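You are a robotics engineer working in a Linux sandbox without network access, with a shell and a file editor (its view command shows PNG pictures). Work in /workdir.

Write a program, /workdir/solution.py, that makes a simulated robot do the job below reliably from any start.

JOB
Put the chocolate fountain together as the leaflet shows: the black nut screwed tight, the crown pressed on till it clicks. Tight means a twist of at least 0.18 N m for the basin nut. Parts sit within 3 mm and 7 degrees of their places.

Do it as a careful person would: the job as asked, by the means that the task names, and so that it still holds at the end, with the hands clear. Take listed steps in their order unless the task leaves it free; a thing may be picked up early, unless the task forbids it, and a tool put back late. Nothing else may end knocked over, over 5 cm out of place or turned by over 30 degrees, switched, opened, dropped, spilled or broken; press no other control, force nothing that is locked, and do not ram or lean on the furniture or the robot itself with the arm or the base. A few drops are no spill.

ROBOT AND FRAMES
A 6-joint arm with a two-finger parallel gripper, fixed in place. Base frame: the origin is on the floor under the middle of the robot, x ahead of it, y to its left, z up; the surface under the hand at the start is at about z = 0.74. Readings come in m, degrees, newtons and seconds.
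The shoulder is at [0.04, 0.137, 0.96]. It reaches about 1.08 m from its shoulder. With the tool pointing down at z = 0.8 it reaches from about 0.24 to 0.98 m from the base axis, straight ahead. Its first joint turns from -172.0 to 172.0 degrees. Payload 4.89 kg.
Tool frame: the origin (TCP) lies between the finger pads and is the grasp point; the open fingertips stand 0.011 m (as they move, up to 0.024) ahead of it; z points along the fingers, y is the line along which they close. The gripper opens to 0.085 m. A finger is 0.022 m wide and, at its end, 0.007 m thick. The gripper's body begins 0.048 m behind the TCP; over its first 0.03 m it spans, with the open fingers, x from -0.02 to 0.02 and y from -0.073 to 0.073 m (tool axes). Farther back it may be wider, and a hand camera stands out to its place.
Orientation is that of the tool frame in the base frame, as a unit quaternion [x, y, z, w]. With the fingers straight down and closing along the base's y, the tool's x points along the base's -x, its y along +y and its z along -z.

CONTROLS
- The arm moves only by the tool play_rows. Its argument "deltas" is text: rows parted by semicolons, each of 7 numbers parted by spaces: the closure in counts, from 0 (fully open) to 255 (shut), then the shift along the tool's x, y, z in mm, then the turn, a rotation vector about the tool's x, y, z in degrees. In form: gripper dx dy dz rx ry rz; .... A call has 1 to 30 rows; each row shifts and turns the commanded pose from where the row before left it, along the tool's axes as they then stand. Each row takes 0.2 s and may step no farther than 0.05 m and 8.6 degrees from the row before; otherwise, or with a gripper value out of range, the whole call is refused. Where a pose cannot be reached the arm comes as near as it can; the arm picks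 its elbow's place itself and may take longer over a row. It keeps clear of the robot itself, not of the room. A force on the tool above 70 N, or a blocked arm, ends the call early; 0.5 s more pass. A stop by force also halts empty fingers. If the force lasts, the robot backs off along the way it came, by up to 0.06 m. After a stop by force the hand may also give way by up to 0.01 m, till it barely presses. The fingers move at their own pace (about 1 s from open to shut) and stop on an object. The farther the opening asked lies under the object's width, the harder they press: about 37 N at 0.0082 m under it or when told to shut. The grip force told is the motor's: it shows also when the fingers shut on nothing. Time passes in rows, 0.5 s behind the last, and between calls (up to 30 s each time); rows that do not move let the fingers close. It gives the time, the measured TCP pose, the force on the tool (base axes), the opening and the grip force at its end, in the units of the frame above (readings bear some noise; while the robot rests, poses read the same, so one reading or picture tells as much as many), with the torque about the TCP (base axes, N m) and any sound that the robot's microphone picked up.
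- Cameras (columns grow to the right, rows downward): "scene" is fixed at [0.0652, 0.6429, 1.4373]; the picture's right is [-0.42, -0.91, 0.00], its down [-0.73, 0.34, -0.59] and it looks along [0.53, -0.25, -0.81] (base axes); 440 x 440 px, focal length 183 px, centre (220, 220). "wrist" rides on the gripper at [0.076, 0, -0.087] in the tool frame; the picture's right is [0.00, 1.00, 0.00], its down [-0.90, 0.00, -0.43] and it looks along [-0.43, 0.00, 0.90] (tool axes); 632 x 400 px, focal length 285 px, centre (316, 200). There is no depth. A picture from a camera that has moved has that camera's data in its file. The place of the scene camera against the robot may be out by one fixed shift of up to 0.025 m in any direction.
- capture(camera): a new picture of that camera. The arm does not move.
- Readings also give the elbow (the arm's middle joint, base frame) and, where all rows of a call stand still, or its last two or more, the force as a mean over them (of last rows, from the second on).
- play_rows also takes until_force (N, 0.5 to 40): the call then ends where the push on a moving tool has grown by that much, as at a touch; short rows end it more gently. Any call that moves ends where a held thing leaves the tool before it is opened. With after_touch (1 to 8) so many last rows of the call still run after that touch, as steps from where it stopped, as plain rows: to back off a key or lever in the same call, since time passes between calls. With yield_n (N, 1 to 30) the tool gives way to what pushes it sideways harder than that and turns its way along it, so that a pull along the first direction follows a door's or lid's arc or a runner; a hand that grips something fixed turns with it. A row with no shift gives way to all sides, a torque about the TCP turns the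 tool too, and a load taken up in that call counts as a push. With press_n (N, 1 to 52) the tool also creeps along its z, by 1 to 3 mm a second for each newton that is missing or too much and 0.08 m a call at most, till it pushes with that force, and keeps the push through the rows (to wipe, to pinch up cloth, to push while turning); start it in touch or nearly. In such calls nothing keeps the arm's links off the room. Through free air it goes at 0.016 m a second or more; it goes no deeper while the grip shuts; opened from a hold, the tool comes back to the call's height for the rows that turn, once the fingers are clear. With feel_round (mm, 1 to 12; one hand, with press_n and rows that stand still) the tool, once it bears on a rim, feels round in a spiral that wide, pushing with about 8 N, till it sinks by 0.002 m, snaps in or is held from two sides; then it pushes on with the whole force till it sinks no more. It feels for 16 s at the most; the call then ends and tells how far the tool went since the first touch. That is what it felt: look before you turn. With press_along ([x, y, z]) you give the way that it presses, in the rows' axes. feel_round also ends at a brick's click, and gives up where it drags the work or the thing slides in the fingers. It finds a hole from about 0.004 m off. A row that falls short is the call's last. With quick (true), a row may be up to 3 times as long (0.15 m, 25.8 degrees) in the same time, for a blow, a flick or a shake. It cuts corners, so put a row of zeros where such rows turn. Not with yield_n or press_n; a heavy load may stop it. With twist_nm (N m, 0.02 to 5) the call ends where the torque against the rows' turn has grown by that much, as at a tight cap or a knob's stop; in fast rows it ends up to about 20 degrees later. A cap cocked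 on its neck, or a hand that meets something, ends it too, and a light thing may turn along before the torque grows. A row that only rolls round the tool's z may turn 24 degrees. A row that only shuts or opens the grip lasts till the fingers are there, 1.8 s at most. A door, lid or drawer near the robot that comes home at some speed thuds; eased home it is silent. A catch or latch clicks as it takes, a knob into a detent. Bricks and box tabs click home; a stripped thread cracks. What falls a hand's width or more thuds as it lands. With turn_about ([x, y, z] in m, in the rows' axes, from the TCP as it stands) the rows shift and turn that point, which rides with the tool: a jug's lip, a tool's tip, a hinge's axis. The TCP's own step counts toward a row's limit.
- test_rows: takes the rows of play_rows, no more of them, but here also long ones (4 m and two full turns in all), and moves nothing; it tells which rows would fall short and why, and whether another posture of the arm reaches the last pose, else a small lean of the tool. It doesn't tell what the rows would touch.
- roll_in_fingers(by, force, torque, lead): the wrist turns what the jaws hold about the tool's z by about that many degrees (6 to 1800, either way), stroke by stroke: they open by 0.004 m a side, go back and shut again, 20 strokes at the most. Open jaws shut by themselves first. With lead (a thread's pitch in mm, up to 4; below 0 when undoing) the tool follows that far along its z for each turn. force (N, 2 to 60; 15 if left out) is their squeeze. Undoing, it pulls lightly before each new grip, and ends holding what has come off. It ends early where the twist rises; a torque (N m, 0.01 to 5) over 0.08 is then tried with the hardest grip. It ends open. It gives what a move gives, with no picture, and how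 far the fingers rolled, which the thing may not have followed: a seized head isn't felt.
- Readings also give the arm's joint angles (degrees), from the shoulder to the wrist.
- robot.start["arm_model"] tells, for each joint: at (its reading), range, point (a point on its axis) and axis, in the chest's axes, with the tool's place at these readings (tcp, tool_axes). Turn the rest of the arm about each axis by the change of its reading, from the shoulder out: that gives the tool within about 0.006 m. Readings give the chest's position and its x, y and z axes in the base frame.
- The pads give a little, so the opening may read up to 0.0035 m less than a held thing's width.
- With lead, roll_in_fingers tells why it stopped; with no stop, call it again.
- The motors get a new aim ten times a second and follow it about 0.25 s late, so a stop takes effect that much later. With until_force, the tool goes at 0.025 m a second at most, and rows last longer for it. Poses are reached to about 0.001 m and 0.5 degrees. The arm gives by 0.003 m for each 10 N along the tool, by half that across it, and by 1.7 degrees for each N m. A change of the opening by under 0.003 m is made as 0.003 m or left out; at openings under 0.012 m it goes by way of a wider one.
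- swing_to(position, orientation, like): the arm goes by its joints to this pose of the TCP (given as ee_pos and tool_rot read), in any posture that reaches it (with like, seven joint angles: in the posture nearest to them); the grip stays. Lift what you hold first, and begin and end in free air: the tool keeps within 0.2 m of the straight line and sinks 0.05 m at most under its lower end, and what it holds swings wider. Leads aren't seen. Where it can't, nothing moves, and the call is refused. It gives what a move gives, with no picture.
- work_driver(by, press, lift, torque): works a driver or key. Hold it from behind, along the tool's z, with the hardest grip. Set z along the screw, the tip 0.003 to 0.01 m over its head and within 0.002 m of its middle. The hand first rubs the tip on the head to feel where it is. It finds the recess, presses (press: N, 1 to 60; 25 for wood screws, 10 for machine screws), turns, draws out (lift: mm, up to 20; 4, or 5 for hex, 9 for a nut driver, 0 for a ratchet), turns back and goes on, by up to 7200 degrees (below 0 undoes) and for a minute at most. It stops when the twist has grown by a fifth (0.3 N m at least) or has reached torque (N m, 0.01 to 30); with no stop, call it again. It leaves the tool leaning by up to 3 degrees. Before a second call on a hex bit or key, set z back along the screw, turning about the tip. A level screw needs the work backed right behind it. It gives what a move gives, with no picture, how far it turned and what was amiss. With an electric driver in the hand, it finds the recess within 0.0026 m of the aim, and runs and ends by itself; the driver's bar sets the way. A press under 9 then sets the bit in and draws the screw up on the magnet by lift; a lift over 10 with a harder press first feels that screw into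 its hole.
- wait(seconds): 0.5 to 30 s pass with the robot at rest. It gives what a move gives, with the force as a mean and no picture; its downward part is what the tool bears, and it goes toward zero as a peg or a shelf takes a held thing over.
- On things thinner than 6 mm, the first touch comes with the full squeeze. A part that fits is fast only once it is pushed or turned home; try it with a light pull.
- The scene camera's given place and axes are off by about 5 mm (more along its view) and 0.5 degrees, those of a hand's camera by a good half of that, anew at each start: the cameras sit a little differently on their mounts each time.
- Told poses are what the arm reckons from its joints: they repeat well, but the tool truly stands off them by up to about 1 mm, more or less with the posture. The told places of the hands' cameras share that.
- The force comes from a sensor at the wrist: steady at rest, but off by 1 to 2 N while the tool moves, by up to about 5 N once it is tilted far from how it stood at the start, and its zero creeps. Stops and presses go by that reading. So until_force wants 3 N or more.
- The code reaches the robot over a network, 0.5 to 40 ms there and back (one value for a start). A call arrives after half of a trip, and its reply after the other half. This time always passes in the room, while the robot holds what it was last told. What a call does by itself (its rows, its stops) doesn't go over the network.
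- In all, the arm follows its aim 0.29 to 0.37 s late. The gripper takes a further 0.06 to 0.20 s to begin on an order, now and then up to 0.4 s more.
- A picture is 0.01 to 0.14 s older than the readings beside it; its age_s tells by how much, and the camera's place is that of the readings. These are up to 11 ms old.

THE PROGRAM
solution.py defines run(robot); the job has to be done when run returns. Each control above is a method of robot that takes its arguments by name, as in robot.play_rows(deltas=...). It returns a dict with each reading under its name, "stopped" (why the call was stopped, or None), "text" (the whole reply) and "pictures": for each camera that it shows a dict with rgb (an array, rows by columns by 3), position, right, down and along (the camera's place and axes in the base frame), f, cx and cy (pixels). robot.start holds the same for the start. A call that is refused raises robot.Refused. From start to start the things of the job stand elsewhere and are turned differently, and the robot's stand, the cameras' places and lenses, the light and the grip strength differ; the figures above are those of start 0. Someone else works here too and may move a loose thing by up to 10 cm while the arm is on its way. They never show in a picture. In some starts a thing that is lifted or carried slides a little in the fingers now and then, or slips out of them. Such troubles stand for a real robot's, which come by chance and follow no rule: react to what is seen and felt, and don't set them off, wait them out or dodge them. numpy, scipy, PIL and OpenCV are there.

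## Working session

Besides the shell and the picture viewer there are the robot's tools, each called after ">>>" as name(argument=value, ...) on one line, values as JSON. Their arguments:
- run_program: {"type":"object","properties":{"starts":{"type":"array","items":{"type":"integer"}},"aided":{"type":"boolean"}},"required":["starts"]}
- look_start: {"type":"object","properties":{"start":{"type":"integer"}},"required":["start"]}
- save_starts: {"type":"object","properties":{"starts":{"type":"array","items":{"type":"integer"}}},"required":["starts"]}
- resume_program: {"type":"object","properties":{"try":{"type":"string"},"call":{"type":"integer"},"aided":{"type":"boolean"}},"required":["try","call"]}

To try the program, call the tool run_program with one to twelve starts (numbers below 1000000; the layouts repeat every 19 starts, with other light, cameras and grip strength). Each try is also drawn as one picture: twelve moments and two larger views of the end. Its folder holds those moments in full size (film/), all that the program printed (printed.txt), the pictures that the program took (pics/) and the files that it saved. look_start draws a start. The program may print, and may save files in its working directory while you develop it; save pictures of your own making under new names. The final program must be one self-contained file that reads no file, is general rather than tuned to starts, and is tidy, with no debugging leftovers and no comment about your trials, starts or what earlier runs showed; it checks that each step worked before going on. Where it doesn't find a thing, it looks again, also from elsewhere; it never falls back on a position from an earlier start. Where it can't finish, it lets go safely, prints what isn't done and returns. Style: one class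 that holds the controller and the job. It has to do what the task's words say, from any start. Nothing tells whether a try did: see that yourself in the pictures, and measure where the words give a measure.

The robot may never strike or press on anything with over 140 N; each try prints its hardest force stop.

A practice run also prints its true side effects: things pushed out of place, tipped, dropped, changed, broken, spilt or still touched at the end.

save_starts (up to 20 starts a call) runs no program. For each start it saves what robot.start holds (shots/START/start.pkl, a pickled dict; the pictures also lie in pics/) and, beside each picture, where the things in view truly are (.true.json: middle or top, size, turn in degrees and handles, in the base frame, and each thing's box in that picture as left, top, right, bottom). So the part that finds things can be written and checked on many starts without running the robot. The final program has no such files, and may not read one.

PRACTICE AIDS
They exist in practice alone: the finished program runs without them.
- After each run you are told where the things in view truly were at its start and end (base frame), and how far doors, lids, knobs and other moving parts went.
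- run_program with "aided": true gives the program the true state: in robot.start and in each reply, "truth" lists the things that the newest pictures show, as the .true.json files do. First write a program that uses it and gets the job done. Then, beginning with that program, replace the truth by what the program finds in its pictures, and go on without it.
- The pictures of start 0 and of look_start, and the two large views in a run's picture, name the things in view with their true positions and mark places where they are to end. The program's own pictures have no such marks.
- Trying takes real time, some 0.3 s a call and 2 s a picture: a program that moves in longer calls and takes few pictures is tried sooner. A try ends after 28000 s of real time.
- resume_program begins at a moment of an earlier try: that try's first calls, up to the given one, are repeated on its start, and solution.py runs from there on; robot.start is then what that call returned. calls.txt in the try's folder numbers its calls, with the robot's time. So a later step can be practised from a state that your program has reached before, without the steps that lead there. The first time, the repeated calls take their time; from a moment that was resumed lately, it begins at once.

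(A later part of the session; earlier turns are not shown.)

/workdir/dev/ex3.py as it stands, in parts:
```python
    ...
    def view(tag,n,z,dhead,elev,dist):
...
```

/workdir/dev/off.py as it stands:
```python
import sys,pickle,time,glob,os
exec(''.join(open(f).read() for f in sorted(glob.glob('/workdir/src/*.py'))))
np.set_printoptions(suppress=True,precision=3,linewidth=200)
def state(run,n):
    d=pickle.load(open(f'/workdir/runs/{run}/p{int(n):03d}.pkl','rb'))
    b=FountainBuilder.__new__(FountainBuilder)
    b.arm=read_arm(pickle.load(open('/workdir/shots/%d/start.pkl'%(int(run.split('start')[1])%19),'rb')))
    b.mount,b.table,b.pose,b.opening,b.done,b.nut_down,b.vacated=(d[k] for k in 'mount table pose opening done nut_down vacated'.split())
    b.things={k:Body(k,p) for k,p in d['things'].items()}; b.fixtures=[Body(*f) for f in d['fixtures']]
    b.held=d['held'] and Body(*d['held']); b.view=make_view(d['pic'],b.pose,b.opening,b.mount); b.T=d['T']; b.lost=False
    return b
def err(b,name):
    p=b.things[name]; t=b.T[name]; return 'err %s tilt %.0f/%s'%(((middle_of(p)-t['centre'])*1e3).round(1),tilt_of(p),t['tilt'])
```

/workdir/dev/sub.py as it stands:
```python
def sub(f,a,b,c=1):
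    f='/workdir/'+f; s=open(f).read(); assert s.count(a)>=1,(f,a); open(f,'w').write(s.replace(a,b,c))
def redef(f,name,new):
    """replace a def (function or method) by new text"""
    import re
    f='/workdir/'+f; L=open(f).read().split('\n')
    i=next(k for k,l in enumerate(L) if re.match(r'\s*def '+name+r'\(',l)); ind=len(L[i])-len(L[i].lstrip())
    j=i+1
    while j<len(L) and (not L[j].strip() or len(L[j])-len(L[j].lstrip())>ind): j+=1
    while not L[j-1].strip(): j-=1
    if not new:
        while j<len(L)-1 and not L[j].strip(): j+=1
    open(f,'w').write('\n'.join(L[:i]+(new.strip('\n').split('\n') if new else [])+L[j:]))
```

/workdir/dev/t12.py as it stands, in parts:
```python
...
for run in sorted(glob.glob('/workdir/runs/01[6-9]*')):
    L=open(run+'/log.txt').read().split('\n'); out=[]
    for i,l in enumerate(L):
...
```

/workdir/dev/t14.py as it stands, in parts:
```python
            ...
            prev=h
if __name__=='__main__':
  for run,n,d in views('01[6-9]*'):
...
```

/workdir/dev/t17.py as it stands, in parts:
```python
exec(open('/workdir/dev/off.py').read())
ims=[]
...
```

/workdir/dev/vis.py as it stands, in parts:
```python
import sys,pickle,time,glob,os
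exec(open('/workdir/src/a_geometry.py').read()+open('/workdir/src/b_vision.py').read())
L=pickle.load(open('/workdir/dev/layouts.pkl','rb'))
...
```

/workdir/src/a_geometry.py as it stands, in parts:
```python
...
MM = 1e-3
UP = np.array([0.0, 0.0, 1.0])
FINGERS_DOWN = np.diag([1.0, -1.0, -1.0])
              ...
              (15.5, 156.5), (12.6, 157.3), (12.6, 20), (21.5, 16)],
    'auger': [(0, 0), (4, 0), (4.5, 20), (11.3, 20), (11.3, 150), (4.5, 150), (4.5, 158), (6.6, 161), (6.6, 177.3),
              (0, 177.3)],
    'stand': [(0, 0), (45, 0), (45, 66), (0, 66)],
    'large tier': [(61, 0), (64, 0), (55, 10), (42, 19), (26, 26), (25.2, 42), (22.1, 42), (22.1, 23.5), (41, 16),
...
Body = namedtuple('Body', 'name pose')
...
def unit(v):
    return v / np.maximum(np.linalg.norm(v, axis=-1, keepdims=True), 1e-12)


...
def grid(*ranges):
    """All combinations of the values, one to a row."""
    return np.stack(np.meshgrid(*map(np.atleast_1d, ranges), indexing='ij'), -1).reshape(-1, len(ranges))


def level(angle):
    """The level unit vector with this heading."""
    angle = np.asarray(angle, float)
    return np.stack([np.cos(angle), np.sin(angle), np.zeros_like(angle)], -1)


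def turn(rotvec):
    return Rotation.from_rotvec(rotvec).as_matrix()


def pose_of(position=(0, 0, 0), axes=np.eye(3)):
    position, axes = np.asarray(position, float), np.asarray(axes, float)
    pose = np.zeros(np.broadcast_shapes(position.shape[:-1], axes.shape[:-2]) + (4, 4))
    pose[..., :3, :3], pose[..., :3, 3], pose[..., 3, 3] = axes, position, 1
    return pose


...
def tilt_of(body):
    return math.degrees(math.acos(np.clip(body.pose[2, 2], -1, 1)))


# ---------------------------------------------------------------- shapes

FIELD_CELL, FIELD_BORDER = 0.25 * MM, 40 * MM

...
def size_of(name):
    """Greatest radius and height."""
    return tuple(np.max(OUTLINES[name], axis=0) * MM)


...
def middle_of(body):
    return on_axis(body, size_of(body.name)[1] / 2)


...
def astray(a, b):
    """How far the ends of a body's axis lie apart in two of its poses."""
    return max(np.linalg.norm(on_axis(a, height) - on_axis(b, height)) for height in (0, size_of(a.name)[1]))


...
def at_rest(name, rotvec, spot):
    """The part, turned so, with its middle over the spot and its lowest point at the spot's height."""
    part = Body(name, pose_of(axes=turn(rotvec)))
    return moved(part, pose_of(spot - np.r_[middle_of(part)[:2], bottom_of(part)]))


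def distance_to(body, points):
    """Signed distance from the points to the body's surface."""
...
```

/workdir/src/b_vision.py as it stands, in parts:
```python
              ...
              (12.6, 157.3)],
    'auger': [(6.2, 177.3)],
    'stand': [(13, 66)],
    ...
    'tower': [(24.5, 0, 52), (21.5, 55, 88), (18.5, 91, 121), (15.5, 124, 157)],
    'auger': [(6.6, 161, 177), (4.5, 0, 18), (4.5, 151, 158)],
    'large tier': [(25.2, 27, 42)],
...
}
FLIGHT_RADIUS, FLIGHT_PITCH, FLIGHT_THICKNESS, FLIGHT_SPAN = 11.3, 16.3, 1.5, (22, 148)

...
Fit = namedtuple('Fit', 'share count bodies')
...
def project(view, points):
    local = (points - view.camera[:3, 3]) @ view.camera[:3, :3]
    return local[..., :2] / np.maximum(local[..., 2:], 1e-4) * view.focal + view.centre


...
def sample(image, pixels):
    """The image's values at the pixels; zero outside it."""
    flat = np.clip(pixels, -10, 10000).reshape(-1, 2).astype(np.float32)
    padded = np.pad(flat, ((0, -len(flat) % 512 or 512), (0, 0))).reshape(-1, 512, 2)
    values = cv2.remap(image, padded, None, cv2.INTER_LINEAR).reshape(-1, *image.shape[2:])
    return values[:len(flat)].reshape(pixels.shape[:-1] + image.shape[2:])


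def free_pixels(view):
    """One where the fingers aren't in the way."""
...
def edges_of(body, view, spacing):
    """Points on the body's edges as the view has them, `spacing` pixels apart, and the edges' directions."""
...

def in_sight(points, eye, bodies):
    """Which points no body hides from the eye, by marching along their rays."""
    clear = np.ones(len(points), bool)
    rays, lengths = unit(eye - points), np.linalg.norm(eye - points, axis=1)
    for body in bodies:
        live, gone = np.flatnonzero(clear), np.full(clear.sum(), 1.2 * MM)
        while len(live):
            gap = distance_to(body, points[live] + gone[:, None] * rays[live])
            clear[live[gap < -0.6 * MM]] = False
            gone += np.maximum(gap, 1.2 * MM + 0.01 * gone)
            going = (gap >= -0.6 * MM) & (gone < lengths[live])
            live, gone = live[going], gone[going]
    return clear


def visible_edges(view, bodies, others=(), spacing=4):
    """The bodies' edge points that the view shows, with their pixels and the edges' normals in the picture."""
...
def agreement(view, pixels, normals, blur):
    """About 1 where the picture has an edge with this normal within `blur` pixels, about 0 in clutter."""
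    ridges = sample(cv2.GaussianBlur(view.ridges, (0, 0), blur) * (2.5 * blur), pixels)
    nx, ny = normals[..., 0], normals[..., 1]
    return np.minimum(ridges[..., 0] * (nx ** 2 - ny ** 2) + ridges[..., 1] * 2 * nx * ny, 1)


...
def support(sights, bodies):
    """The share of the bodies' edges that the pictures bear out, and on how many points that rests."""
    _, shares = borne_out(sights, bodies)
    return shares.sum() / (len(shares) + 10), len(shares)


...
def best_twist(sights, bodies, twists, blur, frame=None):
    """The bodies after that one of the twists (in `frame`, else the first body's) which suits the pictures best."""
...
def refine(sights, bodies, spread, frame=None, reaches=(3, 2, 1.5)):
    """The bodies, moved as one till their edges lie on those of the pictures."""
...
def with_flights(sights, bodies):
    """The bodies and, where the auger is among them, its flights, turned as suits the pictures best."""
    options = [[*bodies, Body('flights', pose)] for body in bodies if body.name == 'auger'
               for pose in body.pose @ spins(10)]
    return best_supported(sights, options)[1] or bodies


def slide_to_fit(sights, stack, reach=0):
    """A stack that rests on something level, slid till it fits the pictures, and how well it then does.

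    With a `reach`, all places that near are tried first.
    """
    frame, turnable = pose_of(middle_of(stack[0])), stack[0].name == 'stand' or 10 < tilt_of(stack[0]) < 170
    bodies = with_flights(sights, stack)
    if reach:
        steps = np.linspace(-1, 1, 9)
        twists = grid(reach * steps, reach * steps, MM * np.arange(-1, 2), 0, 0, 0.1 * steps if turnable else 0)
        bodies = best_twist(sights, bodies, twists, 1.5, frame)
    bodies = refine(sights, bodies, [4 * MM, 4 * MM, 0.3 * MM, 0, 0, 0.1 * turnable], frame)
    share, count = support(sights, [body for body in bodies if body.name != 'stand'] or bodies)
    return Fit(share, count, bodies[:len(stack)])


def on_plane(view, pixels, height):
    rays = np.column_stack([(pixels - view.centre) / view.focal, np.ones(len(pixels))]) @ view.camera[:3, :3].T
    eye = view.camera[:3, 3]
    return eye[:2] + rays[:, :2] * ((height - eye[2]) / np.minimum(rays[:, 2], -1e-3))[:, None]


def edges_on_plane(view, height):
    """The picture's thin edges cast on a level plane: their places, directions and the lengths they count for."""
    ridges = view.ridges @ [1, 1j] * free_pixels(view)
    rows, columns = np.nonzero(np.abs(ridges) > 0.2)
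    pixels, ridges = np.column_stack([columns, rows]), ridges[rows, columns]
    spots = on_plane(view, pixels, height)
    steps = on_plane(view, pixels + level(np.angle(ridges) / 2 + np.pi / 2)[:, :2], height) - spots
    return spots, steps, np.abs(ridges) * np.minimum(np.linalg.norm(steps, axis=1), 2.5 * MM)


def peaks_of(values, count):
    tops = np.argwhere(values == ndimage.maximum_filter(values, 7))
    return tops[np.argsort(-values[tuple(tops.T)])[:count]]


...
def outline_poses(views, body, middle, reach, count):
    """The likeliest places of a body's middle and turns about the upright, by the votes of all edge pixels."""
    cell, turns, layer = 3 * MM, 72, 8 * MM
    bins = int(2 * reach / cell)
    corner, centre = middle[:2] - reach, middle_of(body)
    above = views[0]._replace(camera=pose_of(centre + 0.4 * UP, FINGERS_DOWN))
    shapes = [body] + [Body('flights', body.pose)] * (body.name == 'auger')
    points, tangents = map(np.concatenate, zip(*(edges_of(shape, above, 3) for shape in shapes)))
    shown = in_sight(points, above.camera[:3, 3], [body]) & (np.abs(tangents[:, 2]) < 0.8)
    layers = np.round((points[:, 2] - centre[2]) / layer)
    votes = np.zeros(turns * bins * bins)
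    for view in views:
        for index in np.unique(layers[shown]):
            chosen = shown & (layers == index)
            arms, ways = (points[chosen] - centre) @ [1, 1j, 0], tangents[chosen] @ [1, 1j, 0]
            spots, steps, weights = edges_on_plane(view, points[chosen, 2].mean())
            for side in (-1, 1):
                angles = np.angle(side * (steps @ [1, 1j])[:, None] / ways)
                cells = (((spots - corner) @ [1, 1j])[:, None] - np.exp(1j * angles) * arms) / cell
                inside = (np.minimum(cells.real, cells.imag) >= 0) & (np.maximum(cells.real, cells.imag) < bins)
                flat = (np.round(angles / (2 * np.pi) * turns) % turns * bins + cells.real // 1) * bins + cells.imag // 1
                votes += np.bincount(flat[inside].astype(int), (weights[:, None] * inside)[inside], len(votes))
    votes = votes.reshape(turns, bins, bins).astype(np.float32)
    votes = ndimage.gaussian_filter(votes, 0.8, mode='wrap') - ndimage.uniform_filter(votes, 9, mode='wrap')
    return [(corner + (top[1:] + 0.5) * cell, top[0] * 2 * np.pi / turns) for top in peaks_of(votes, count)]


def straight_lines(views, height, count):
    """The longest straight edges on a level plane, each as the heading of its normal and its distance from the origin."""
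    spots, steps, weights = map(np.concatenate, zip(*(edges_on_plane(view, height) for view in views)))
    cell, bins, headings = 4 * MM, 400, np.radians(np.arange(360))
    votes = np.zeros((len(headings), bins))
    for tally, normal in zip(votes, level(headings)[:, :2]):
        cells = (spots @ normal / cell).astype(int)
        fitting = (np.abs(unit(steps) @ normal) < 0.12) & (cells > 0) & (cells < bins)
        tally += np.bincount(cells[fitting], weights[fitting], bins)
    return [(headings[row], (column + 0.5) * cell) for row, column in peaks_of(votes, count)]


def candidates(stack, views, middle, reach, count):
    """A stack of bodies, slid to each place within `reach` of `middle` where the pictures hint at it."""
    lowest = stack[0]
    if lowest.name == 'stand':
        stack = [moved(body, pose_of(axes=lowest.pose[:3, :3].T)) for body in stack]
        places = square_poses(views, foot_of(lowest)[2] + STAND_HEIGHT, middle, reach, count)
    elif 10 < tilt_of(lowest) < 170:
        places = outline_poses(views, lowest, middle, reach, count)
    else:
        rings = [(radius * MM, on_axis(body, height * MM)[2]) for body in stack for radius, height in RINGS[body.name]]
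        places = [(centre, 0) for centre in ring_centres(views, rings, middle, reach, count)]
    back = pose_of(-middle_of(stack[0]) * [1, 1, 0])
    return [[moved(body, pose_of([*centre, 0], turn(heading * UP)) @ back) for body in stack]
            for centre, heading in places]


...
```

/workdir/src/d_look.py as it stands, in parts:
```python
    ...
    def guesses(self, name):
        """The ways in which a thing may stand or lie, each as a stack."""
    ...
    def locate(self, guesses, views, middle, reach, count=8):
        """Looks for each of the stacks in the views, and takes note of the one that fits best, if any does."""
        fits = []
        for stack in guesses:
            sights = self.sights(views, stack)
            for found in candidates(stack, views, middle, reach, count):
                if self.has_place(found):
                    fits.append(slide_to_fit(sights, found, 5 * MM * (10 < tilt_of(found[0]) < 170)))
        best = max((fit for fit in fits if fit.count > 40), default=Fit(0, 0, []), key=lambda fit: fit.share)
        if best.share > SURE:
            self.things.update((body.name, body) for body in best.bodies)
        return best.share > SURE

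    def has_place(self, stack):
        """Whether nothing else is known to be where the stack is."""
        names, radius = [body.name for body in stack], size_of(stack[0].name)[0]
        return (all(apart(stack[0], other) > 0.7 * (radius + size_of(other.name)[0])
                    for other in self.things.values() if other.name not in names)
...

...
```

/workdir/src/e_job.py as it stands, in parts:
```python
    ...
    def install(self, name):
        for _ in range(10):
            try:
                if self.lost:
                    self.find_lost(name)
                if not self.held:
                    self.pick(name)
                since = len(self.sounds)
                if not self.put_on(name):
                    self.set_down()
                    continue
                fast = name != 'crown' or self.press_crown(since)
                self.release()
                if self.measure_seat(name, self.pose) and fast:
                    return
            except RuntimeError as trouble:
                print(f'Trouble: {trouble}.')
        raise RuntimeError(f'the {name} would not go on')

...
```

View /workdir/dev/m.png

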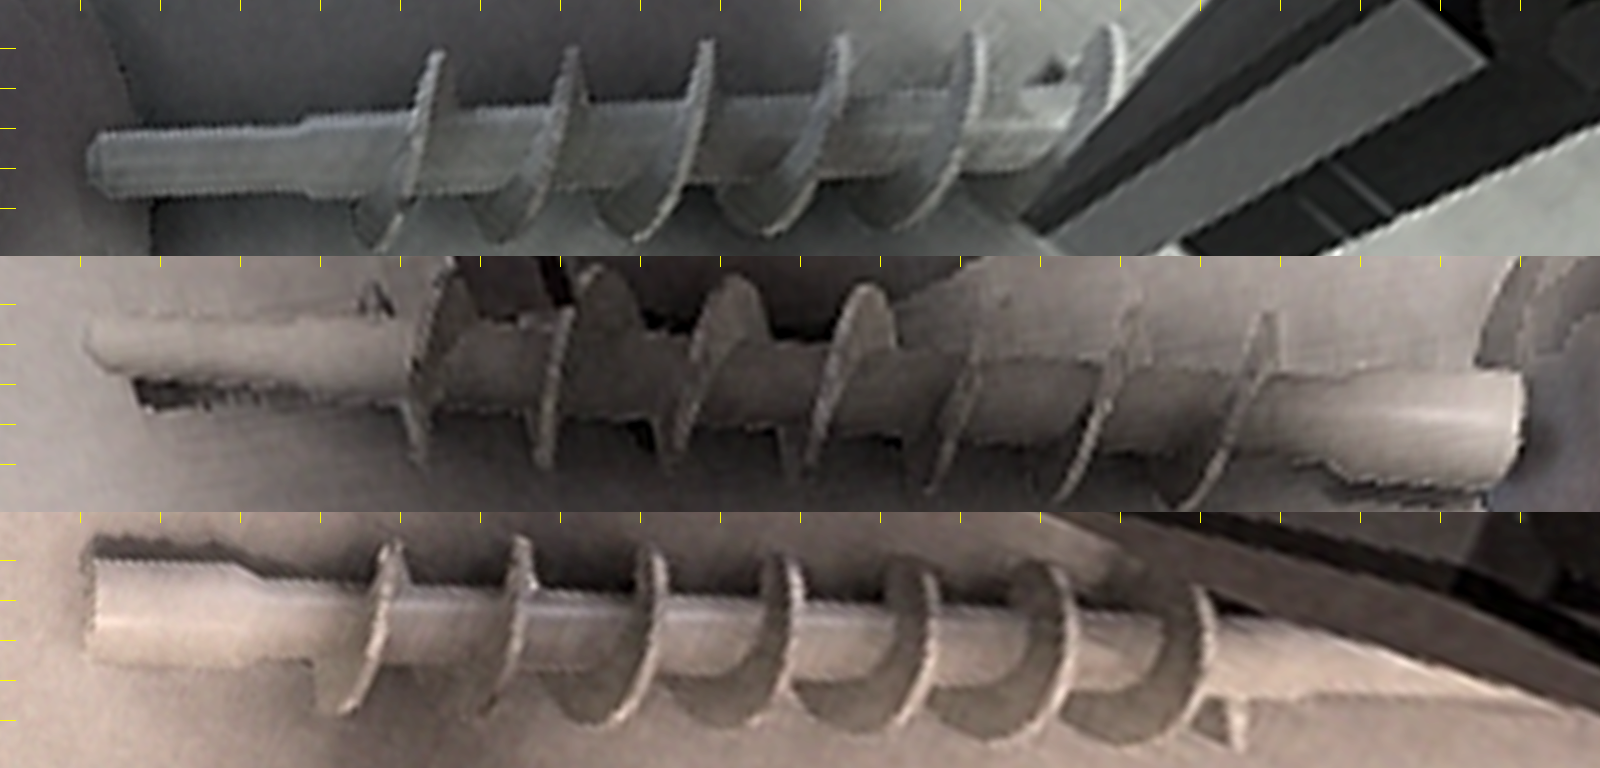

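```bash
cd /workdir && export OMP_NUM_THREADS=1 && cat > dev/e1.py <<'E'
exec(open('/workdir/dev/sub.py').read())
sub('src/a_geometry.py','''    'auger': [(0, 0), (4, 0), (4.5, 20), (11.3, 20), (11.3, 150), (4.5, 150), (4.5, 158), (6.6, 161), (6.6, 177.3),
              (0, 177.3)],
''','''    'auger': [(0, 0), (4.1, 0), (4.1, 26), (5.1, 28), (5.1, 33), (11.3, 33), (11.3, 150), (5.1, 150), (5.1, 156),
              (6.5, 159.5), (6.5, 177.3), (0, 177.3)],
    'shaft': [(0, 0), (4.1, 0), (4.1, 26), (5.1, 28), (5.1, 156), (6.5, 159.5), (6.5, 177.3), (0, 177.3)],
''')
sub('src/b_vision.py',"'auger': [(6.6, 161, 177), (4.5, 0, 18), (4.5, 151, 158)],","'auger': [(6.5, 159.5, 177), (4.1, 1, 26), (5.1, 28, 156)],")
sub('src/b_vision.py',"'auger': [(6.2, 177.3)],","'auger': [(6.2, 177.3), (3, 0)],")
sub('src/b_vision.py',"16.3, 1.5, (22, 148)","16.3, 1.5, (34, 149)")
redef('src/b_vision.py','in_sight','''
def in_sight(points, eye, bodies, margin=-0.6 * MM):
    """Which points no body hides from the eye, by marching along their rays. A lying auger is seen into."""
    clear = np.ones(len(points), bool)
    rays, lengths = unit(eye - points), np.linalg.norm(eye - points, axis=1)
    for body in bodies:
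        body = Body('shaft', body.pose) if body.name == 'auger' and is_lying(body) else body
        live, gone = np.flatnonzero(clear), np.full(clear.sum(), 1.2 * MM)
        while len(live):
            gap = distance_to(body, points[live] + gone[:, None] * rays[live])
            clear[live[gap < margin]] = False
            gone += np.maximum(gap, 1.2 * MM + 0.01 * gone)
            going = (gap >= margin) & (gone < lengths[live])
            live, gone = live[going], gone[going]
    return clear
''')
sub('src/a_geometry.py','''

# ---------------------------------------------------------------- shapes''','''

def is_lying(body):
    return 25 < tilt_of(body) < 155


# ---------------------------------------------------------------- shapes''')
sub('src/b_vision.py',"elif 10 < tilt_of(lowest) < 170:","elif is_lying(lowest):")
sub('src/d_look.py',"5 * MM * (10 < tilt_of(found[0]) < 170)","5 * MM * is_lying(found[0])")
sub('src/b_vision.py','''def edges_on_plane(view, height):''','''def unexplained(view, bodies, height):
    """The view without the edges that belong to these bodies, which stand on a level plane."""
    ridges = view.ridges.copy()
    rows, columns = np.nonzero(np.linalg.norm(ridges, axis=-1) > 0.1)
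    spots = np.insert(on_plane(view, np.column_stack([columns, rows]), height), 2, height, axis=1)
    known = ~in_sight(spots, view.camera[:3, 3], bodies, margin=2.5 * MM)
    ridges[rows[known], columns[known]] = 0
    return view._replace(ridges=ridges)


def edges_on_plane(view, height):''')
redef('src/b_vision.py','slide_to_fit','''
def slide_to_fit(sights, stack, reach=0):
    """A stack that rests on something level, slid till it fits the pictures, and how well it then does.

    With a `reach`, all places that near are tried first; a lying auger is also tried end for end.
    """
    lowest, steps = stack[0], np.linspace(-1, 1, 9)
    frame = pose_of(middle_of(lowest), turn(math.atan2(*lowest.pose[1::-1, 2]) * is_lying(lowest) * UP))
    turnable, starts = lowest.name == 'stand' or is_lying(lowest), [with_flights(sights, stack)]
    if reach:
        twists = grid(reach * steps, reach * steps, MM * np.arange(-1, 2), 0, 0, 0.1 * steps * turnable)
        starts = [best_twist(sights, starts[0], np.unique(twists, axis=0), 1.5, frame)]
    if reach and lowest.name == 'auger':
        ends = starts[0][0].pose @ np.array([np.eye(4), pose_of(size_of('auger')[1] * UP, FINGERS_DOWN)])
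        slides = grid(0, 0, np.arange(-30, 31) * MM, 0, 0, 0)
        starts = [with_flights(sights, best_twist(sights, [Body('auger', pose)], slides, 1)) for pose in ends]
    fits = []
    for start in starts:
        bodies = refine(sights, start, [4 * MM, 4 * MM, 0.3 * MM, 0, 0, 0.1 * turnable], frame)
        shown = [body for body in bodies if body.name != 'stand'] or bodies
        fits.append(Fit(*support(sights, shown), bodies[:len(stack)]))
    return max(fits, key=lambda fit: fit.share)
''')
E
python3 dev/e1.py; cat > dev/t16.py <<'E'
exec(open('/workdir/dev/off.py').read())
import re
def sets(names):
    for run in sorted(glob.glob('/workdir/runs/021*')):
        for name,a,z in re.findall(r'SET (.*?) (\d+) (\d+)',open(run+'/log.txt').read()):
            if name in names:
                for n in range(int(a),int(z)+1): yield run.split('/')[-1],n,name
    for run,name in (('020_start4','auger'),('020_start12','auger'),('020_start12','tower')):
        L=open(f'/workdir/runs/{run}/log.txt').read(); L=L[L.index('find_lost '+name):]
        for n in re.findall(r'locate p(\d+) '+name,L)[:4] if name in names else (): yield run,int(n),name
if __name__=='__main__':
  last=None
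  for run,n,name in sets(sys.argv[1:]):
    b=state(run,n); t=b.T[name]; c=np.array(t['centre']); px=project(b.view,c)
    if c[2]<.7 or not sample(free_pixels(b.view),px[None])[0]: continue
    t0=time.time(); v=unexplained(b.view,[x for x in b.things.values() if x.name!=name]+b.fixtures,b.table)
    fits=[]
    for stack in b.guesses(name):
      sights=b.sights([v],stack)
      for i,f in enumerate(candidates(stack,[v],b.pose[:3,3],.35,8)):
        if b.has_place(f):
          fit=slide_to_fit(sights,f,5*MM*is_lying(f[0])); p=fit.bodies[-1]
          if fit.count>40: fits.append((fit.share,np.linalg.norm(middle_of(p)-c)*1e3,np.degrees(np.arctan2(*p.pose[1::-1,2])) if is_lying(p) else 0,tilt_of(p)))
    fits.sort(reverse=True); bad=[f[0] for f in fits if f[1]>40]+[0]
    if last!=(run,name): print('\n'+run[-7:],name[:3],t['tilt'],end=': ')
    last=run,name
    good=[f for f in fits if f[1]<=40]
    print('%.2f(%.0f,h%.0f,t%.0f)'%good[0] if good else '-','vs %.2f'%bad[0],end=' | ',flush=True)
  print(time.time()-t0)
E
python3 dev/t16.py auger > dev/o1.txt & python3 dev/t16.py tower > dev/o2.txt; wait; cat dev/o1.txt dev/o2.txt
```

```text
start11 aug 90: - vs 0.14 | 0.20(2,h157,t90) vs 0.12 | - vs 0.14 | - vs 0.19 | 0.26(2,h158,t90) vs 0.20 | 
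start13 aug 90: - vs 0.16 | - vs 0.12 | - vs 0.13 | - vs 0.09 | 0.36(10,h-58,t90) vs 0.13 | 
start14 aug 73: - vs 0.20 | 0.13(23,h-35,t90) vs 0.12 | - vs 0.15 | - vs 0.24 | - vs 0.19 | 
_start2 aug 90: - vs 0.16 | - vs 0.10 | - vs 0.16 | - vs 0.22 | - vs 0.16 | 
_start5 aug 90: - vs 0.16 | - vs 0.12 | - vs 0.21 | - vs 0.23 | 0.37(1,h-154,t90) vs 0.24 | 
_start8 aug 90: - vs 0.13 | - vs 0.10 | - vs 0.16 | - vs 0.17 | - vs 0.26 | 
_start4 aug 90: - vs 0.17 | - vs 0.11 | - vs 0.18 | - vs 0.14 | 
start12 aug 90: - vs 0.14 | - vs 0.06 | - vs 0.16 | - vs 0.15 | 4.415866851806641

_start1 tow 95: - vs 0.24 | 0.39(3,h41,t95) vs 0.16 | - vs 0.24 | 0.53(2,h41,t95) vs 0.18 | 0.58(2,h41,t95) vs 0.24 | 
start11 tow 0: 0.62(1,h0,t0) vs 0.25 | 0.47(1,h0,t0) vs 0.21 | 0.57(1,h0,t0) vs 0.13 | 0.68(1,h0,t0) vs 0.17 | 0.73(1,h0,t0) vs 0.13 | 
start13 tow 68: - vs 0.13 | - vs 0.28 | - vs 0.12 | - vs 0.36 | 
start14 tow 95: 0.37(2,h-133,t95) vs 0.21 | 0.44(2,h-133,t95) vs 0.20 | 0.47(2,h-132,t95) vs 0.26 | 0.48(1,h-133,t95) vs 0.15 | 0.61(1,h-132,t95) vs 0.14 | 
_start2 tow 95: 0.34(1,h168,t95) vs 0.26 | 0.27(2,h168,t95) vs 0.12 | 0.09(17,h172,t95) vs 0.13 | 0.45(2,h168,t95) vs 0.15 | 0.51(2,h168,t95) vs 0.18 | 
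_start5 tow 95: 0.11(35,h-170,t95) vs 0.09 | - vs 0.15 | 
_start6 tow 95: - vs 0.16 | - vs 0.28 | - vs 0.22 | 0.44(2,h43,t95) vs 0.20 | 
_start8 tow 0: 0.62(3,h0,t0) vs 0.21 | 0.60(4,h0,t0) vs 0.21 | 0.65(3,h0,t0) vs 0.33 | 0.72(3,h0,t0) vs 0.23 | 
start12 tow 95: 0.31(1,h-61,t95) vs 0.17 | 0.34(1,h-61,t95) vs 0.15 | 0.36(2,h-61,t95) vs 0.23 | 2.1360907554626465
```

```bash
cd /workdir && export OMP_NUM_THREADS=1 && cat > dev/t18.py <<'E'
exec(open('/workdir/dev/off.py').read())
ims=[]
for run,n,h in (('021_start11',15,158),('021_start11',19,158),('021_start8',15,93),('021_start5',21,-154)):
    b=state(run,n); c=np.array(b.T['auger']['centre']); v=b.view
    p=at_rest('auger',np.pi/2*level(math.radians(h+90)),np.r_[c[:2],b.table]); s=b.sights([v],[p])
    fit=slide_to_fit(s,[p],2*MM); bodies=refine(s,with_flights(s,fit.bodies),[MM,MM,MM,.01,.01,.3])
    print(fit.share,support(s,bodies),support(s,bodies[:1]),(middle_of(fit.bodies[0])-c)*1e3)
    pts,px,nn=visible_edges(v,bodies,s[0][1],3); ag=agreement(v,px,nn,1)
    cc=project(v,c); sc=400/(np.ptp(px,axis=0).max()+20); M=np.array([[sc,0,200-cc[0]*sc],[0,sc,200-cc[1]*sc]])
    im=cv2.warpAffine(v.rgb,M,(400,400),flags=cv2.INTER_CUBIC)
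    r=cv2.warpAffine((np.linalg.norm(v.ridges,axis=-1)*255).astype(np.uint8),M,(400,400),flags=cv2.INTER_NEAREST)
    r=np.dstack([r]*3)
    for q,a in zip(px,ag): cv2.circle(r,tuple(np.round(M@[*q,1]).astype(int)),1,(0,255,0) if a>.3 else (255,0,0),-1)
    ims.append(np.vstack([im,r]))
cv2.imwrite('dev/m.png',np.hstack(ims)[...,::-1])
E
python3 dev/t18.py
```

```text
0.1930452262799071 (np.float64(0.19315643958094084), 155) (np.float64(0.27142039843348537), 69) [ 1.723  0.888 -1.166]
0.36008141080694844 (np.float64(0.3601549079848109), 272) (np.float64(0.3531507469392891), 118) [-0.143  0.469 -1.213]
0.25822384406764887 (np.float64(0.26542259085738495), 156) (np.float64(0.39056432295868193), 70) [ 0.257  0.17  -3.504]
0.39685583073134495 (np.float64(0.3951057250855021), 283) (np.float64(0.3193288387722834), 116) [ 0.474  0.313 -1.421]
```

View /workdir/dev/m.png

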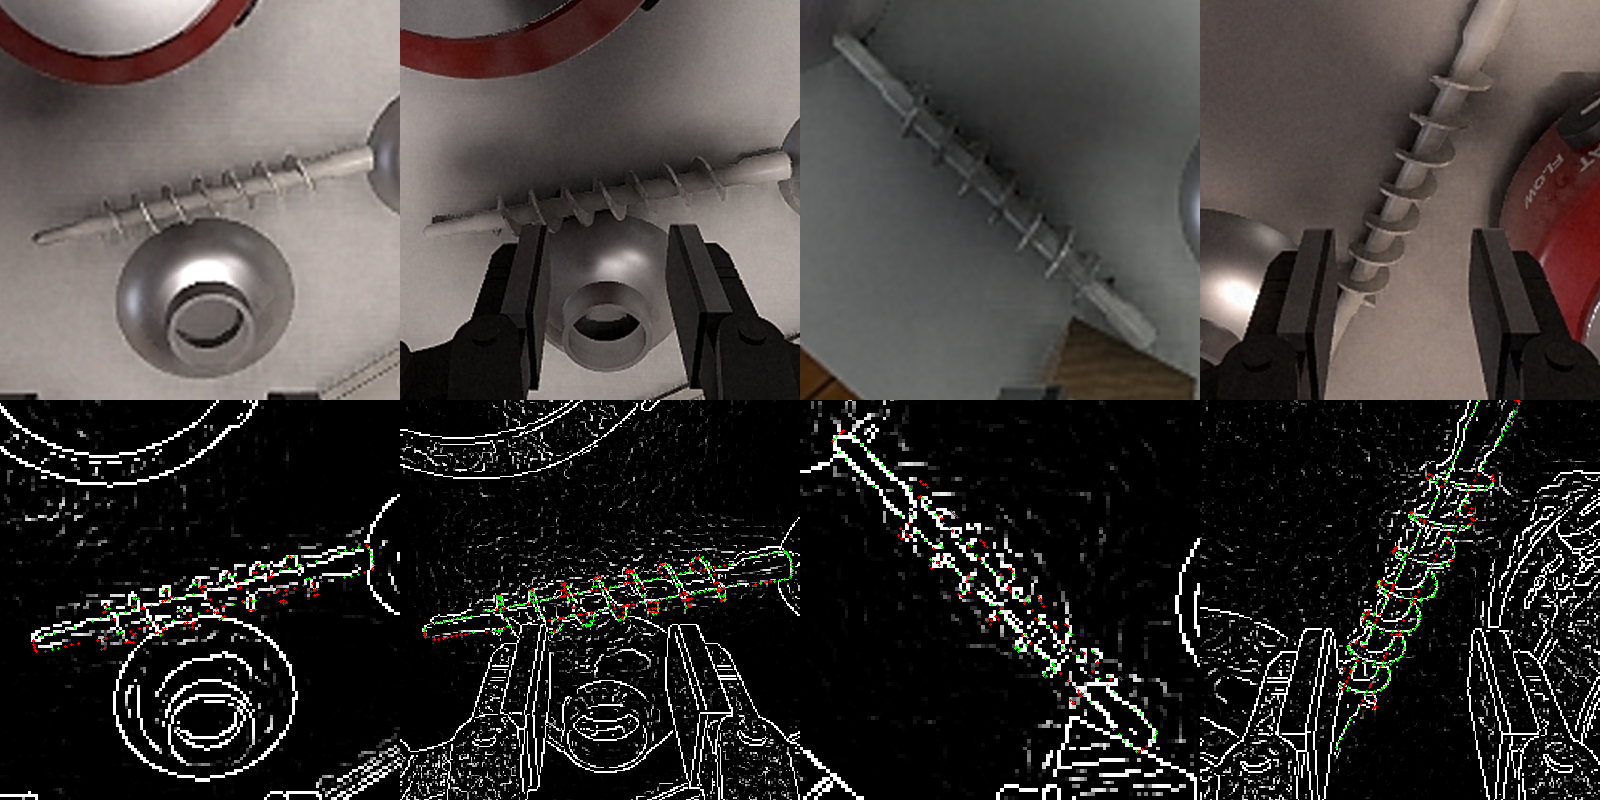

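```bash
cd /workdir && export OMP_NUM_THREADS=1 && cat > dev/e1.py <<'E'
exec(open('/workdir/dev/sub.py').read())
sub('src/b_vision.py','''def straight_lines(views''','''def band_poses(views, body, middle, reach, count):
    """The likeliest places and headings of a lying auger, which shows as a narrow band full of edges."""
    cell, headings = 3 * MM, np.arange(48) * np.pi / 48
    bins = int(2 * reach / cell)
    corner, (radius, length) = middle[:2] - reach, size_of(body.name)
    spots, _, weights = map(np.concatenate, zip(*(edges_on_plane(view, middle_of(body)[2]) for view in views)))
    density = np.histogram2d(*((spots - corner) / cell).T, bins, [[0, bins]] * 2, weights=weights)[0]
    offsets, votes = (np.moveaxis(np.indices((65, 65)), 0, -1) - 32) * cell, []
    for heading in headings:
        along, across = (np.abs(offsets @ level(heading + angle)[:2]) for angle in (0, np.pi / 2))
        band = np.exp(-(across / radius) ** 4) - 0.4 * np.exp(-(across / 2.5 / radius) ** 4)
        votes.append(cv2.filter2D(density, -1, band * (along < length / 2), borderType=cv2.BORDER_CONSTANT))
    return [(corner + (top + 0.5) * cell, headings[np.argmax(votes, 0)[tuple(top)]])
            for top in peaks_of(np.max(votes, 0), count)]


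def straight_lines(views''')
sub('src/b_vision.py',"places = outline_poses(views, lowest, middle, reach, count)","places = (band_poses if lowest.name == 'auger' else outline_poses)(views, lowest, middle, reach, count)")
sub('src/b_vision.py','''    shapes = [body] + [Body('flights', body.pose)] * (body.name == 'auger')
    points, tangents = map(np.concatenate, zip(*(edges_of(shape, above, 3) for shape in shapes)))
''','''    points, tangents = edges_of(body, above, 3)
''')
sub('src/b_vision.py',"starts = [best_twist(sights, starts[0], np.unique","starts = [best_twist(sights, stack if is_lying(lowest) else starts[0], np.unique")
E
python3 dev/e1.py; python3 dev/t16.py auger > dev/o1.txt & python3 dev/t16.py crown "small tier" > dev/o2.txt; wait; cat dev/o1.txt dev/o2.txt
```

```text
start11 aug 90: 0.14(8,h155,t90) vs 0.17 | 0.14(9,h-26,t90) vs 0.12 | 0.28(2,h158,t90) vs 0.20 | 0.23(4,h158,t90) vs 0.18 | 0.25(4,h158,t90) vs 0.17 | 
start13 aug 90: 0.27(1,h-58,t90) vs 0.16 | 0.19(0,h122,t90) vs 0.11 | 0.32(2,h122,t90) vs 0.18 | 0.31(1,h122,t90) vs 0.09 | 0.37(12,h122,t90) vs 0.12 | 
start14 aug 73: 0.14(19,h-29,t90) vs 0.14 | 0.09(33,h153,t90) vs 0.09 | 0.18(18,h145,t90) vs 0.21 | 0.24(22,h-32,t90) vs 0.17 | 0.24(25,h-29,t90) vs 0.17 | 
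_start2 aug 90: 0.18(2,h164,t90) vs 0.19 | 0.14(6,h165,t90) vs 0.08 | - vs 0.13 | 0.24(3,h166,t90) vs 0.17 | 0.09(11,h153,t90) vs 0.13 | 
_start5 aug 90: 0.31(2,h27,t90) vs 0.19 | 0.27(1,h26,t90) vs 0.18 | 0.16(19,h-149,t90) vs 0.20 | 0.32(5,h26,t90) vs 0.16 | 0.37(2,h-154,t90) vs 0.16 | 
_start8 aug 90: 0.23(4,h91,t90) vs 0.18 | 0.17(12,h94,t90) vs 0.10 | 0.35(4,h91,t90) vs 0.17 | 0.38(4,h91,t90) vs 0.19 | 0.43(7,h91,t90) vs 0.21 | 
_start4 aug 90: 0.11(7,h-17,t90) vs 0.21 | 0.29(1,h-16,t90) vs 0.09 | 0.16(9,h165,t90) vs 0.15 | - vs 0.14 | 
start12 aug 90: 0.16(6,h92,t90) vs 0.17 | 0.19(16,h99,t90) vs 0.09 | 0.13(5,h90,t90) vs 0.13 | 0.18(6,h-96,t90) vs 0.13 | 6.468975305557251

_start1 cro 67: 0.16(15,h0,t0) vs 0.41 | 0.20(12,h0,t0) vs 0.32 | 0.16(15,h0,t0) vs 0.28 | 0.10(13,h0,t180) vs 0.48 | 0.07(15,h0,t0) vs 0.35 | 
_start1 sma 126: - vs 0.24 | - vs 0.26 | - vs 0.29 | - vs 0.16 | - vs 0.36 | 
start11 cro 180: 0.63(1,h0,t180) vs 0.38 | 0.55(1,h0,t180) vs 0.39 | 0.69(0,h0,t180) vs 0.54 | 0.64(1,h0,t180) vs 0.53 | 0.64(0,h0,t180) vs 0.25 | 
start11 sma 180: 0.54(2,h0,t180) vs 0.10 | 0.59(1,h0,t180) vs 0.27 | 0.60(1,h0,t180) vs 0.33 | 0.63(1,h0,t180) vs 0.18 | 
start13 cro 180: 0.62(1,h0,t180) vs 0.25 | 0.53(1,h0,t180) vs 0.47 | 0.67(2,h0,t180) vs 0.46 | 0.59(1,h0,t180) vs 0.47 | 0.59(1,h0,t180) vs 0.41 | 
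start14 cro 67: 0.28(9,h0,t0) vs 0.36 | 0.27(21,h0,t0) vs 0.39 | 0.16(11,h0,t0) vs 0.35 | 0.44(1,h69,t65) vs 0.27 | 0.15(8,h0,t0) vs 0.22 | 
start14 sma 52: 0.04(33,h0,t0) vs 0.36 | 0.05(36,h0,t0) vs 0.15 | 0.15(34,h-32,t119) vs 0.21 | 0.17(37,h-36,t119) vs 0.17 | 
_start2 cro 67: 0.52(2,h-121,t65) vs 0.22 | 0.49(2,h-118,t65) vs 0.41 | 0.57(2,h-121,t65) vs 0.43 | 0.51(1,h-121,t65) vs 0.27 | 0.61(2,h-121,t65) vs 0.27 | 
_start2 sma 0: 0.69(1,h0,t0) vs 0.20 | 0.49(0,h0,t0) vs 0.12 | 0.73(0,h0,t0) vs 0.28 | 0.60(1,h0,t0) vs 0.13 | 0.62(1,h0,t0) vs 0.10 | 
_start5 cro 67: 0.29(11,h99,t65) vs 0.33 | 0.14(13,h0,t180) vs 0.31 | 0.49(1,h100,t65) vs 0.15 | 0.45(2,h100,t65) vs 0.16 | 0.21(37,h103,t65) vs 0.58 | 
_start5 sma 0: 0.72(1,h0,t0) vs 0.11 | 0.63(1,h0,t0) vs 0.22 | 0.77(1,h0,t0) vs 0.22 | 0.57(1,h0,t0) vs 0.18 | 0.62(1,h0,t0) vs 0.13 | 
_start6 cro 73: 0.11(20,h0,t0) vs 0.45 | - vs 0.34 | 0.11(15,h0,t0) vs 0.40 | 0.34(6,h88,t65) vs 0.21 | 0.07(28,h0,t180) vs 0.37 | 
_start6 sma 0: 0.80(1,h0,t0) vs 0.16 | 0.63(1,h0,t0) vs 0.26 | 0.80(1,h0,t0) vs 0.30 | 0.65(1,h0,t0) vs 0.18 | 0.68(1,h0,t0) vs 0.23 | 
_start8 cro 67: 0.28(13,h0,t0) vs 0.47 | 0.20(22,h0,t0) vs 0.37 | 0.12(18,h0,t0) vs 0.53 | 0.52(3,h20,t65) vs 0.23 | 0.43(3,h18,t65) vs 0.34 | 
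_start8 sma 180: 0.39(2,h0,t180) vs 0.24 | 0.30(3,h0,t180) vs 0.30 | 0.42(4,h0,t180) vs 0.29 | 0.54(2,h0,t180) vs 0.20 | 0.56(2,h0,t180) vs 0.32 | 2.1450469493865967
```

```bash
cd /workdir && export OMP_NUM_THREADS=1 && cat > dev/t19.py <<'E'
exec(open('/workdir/dev/t16.py').read().split("if __name__")[0])
last=None; ims=[]
for run,n,name in sets(['crown']):
    b=state(run,n); t=b.T[name]; c=np.array(t['centre'])
    if not 30<t['tilt']<150: continue
    v=unexplained(b.view,[x for x in b.things.values() if x.name!=name]+b.fixtures,b.table); fits=[]
    for a in (t['yaw']+90,t['yaw']-90):
        p=at_rest(name,math.radians(67)*level(math.radians(a+90)),np.r_[c[:2],b.table]); fits.append(slide_to_fit(b.sights([v],[p]),[p],3*MM))
    f=max(fits,key=lambda f:f.share); p=f.bodies[0]
    if last!=run: print('\n'+run[-7:],t['tilt'],t['yaw'],end=': ')
    cands=candidates([at_rest(name,[0,math.radians(67),0],b.table*UP)],[v],b.pose[:3,3],.35,300)
    rank=next((i for i,x in enumerate(cands) if astray(x[0],p)<.01),-1)
    print('%.2f/%d(%.0f,h%.0f) rank %d'%(f.share,f.count,np.linalg.norm(middle_of(p)-c)*1e3,np.degrees(np.arctan2(*p.pose[1::-1,2])),rank),end=' | ')
    if last!=run:
        im=(v.rgb*.6).astype(np.uint8); im[np.linalg.norm(v.ridges,axis=-1)>.3]=(255,255,0); cv2.circle(im,tuple(project(v,c).astype(int)),35,(0,255,0)); ims.append(im)
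    last=run
cv2.imwrite('dev/m.png',np.vstack([np.hstack(ims[:2]),np.hstack(ims[2:4])])[...,::-1])
E
python3 dev/t19.py
```

```text
_start1 67 41.0: 0.31/102(3,h-34) rank 170 | 0.32/68(4,h-38) rank -1 | 0.22/110(6,h-42) rank 24 | 0.24/157(5,h-39) rank 15 | 0.09/157(4,h-42) rank -1 | 
start14 67 43.0: 0.13/122(5,h-47) rank 137 | 0.07/112(3,h-51) rank -1 | 0.14/133(4,h-42) rank -1 | 0.07/170(5,h-45) rank -1 | 0.04/243(3,h-53) rank -1 | 
_start2 67 -6.0: 0.40/135(3,h-111) rank 0 | 0.43/140(3,h-110) rank 14 | 0.16/125(3,h-105) rank 0 | 0.46/190(2,h-113) rank 0 | 0.35/263(2,h-107) rank 3 | 
_start5 67 -160.0: 0.39/113(1,h101) rank -1 | 0.37/103(2,h101) rank 91 | 0.46/96(1,h101) rank 0 | 0.49/161(2,h100) rank 10 | 0.46/203(1,h101) rank 32 | 
_start6 73 -7.0: 0.41/101(3,h88) rank -1 | 0.30/53(4,h89) rank 227 | 0.31/109(3,h89) rank 8 | 0.32/105(3,h88) rank 2 | 0.33/106(4,h88) rank 71 | 
_start8 67 70.0: 0.22/127(6,h152) rank -1 | 0.12/121(6,h167) rank 93 | 0.20/132(5,h163) rank -1 | 0.16/163(6,h163) rank -1 | 0.11/222(5,h166) rank -1 | 
```

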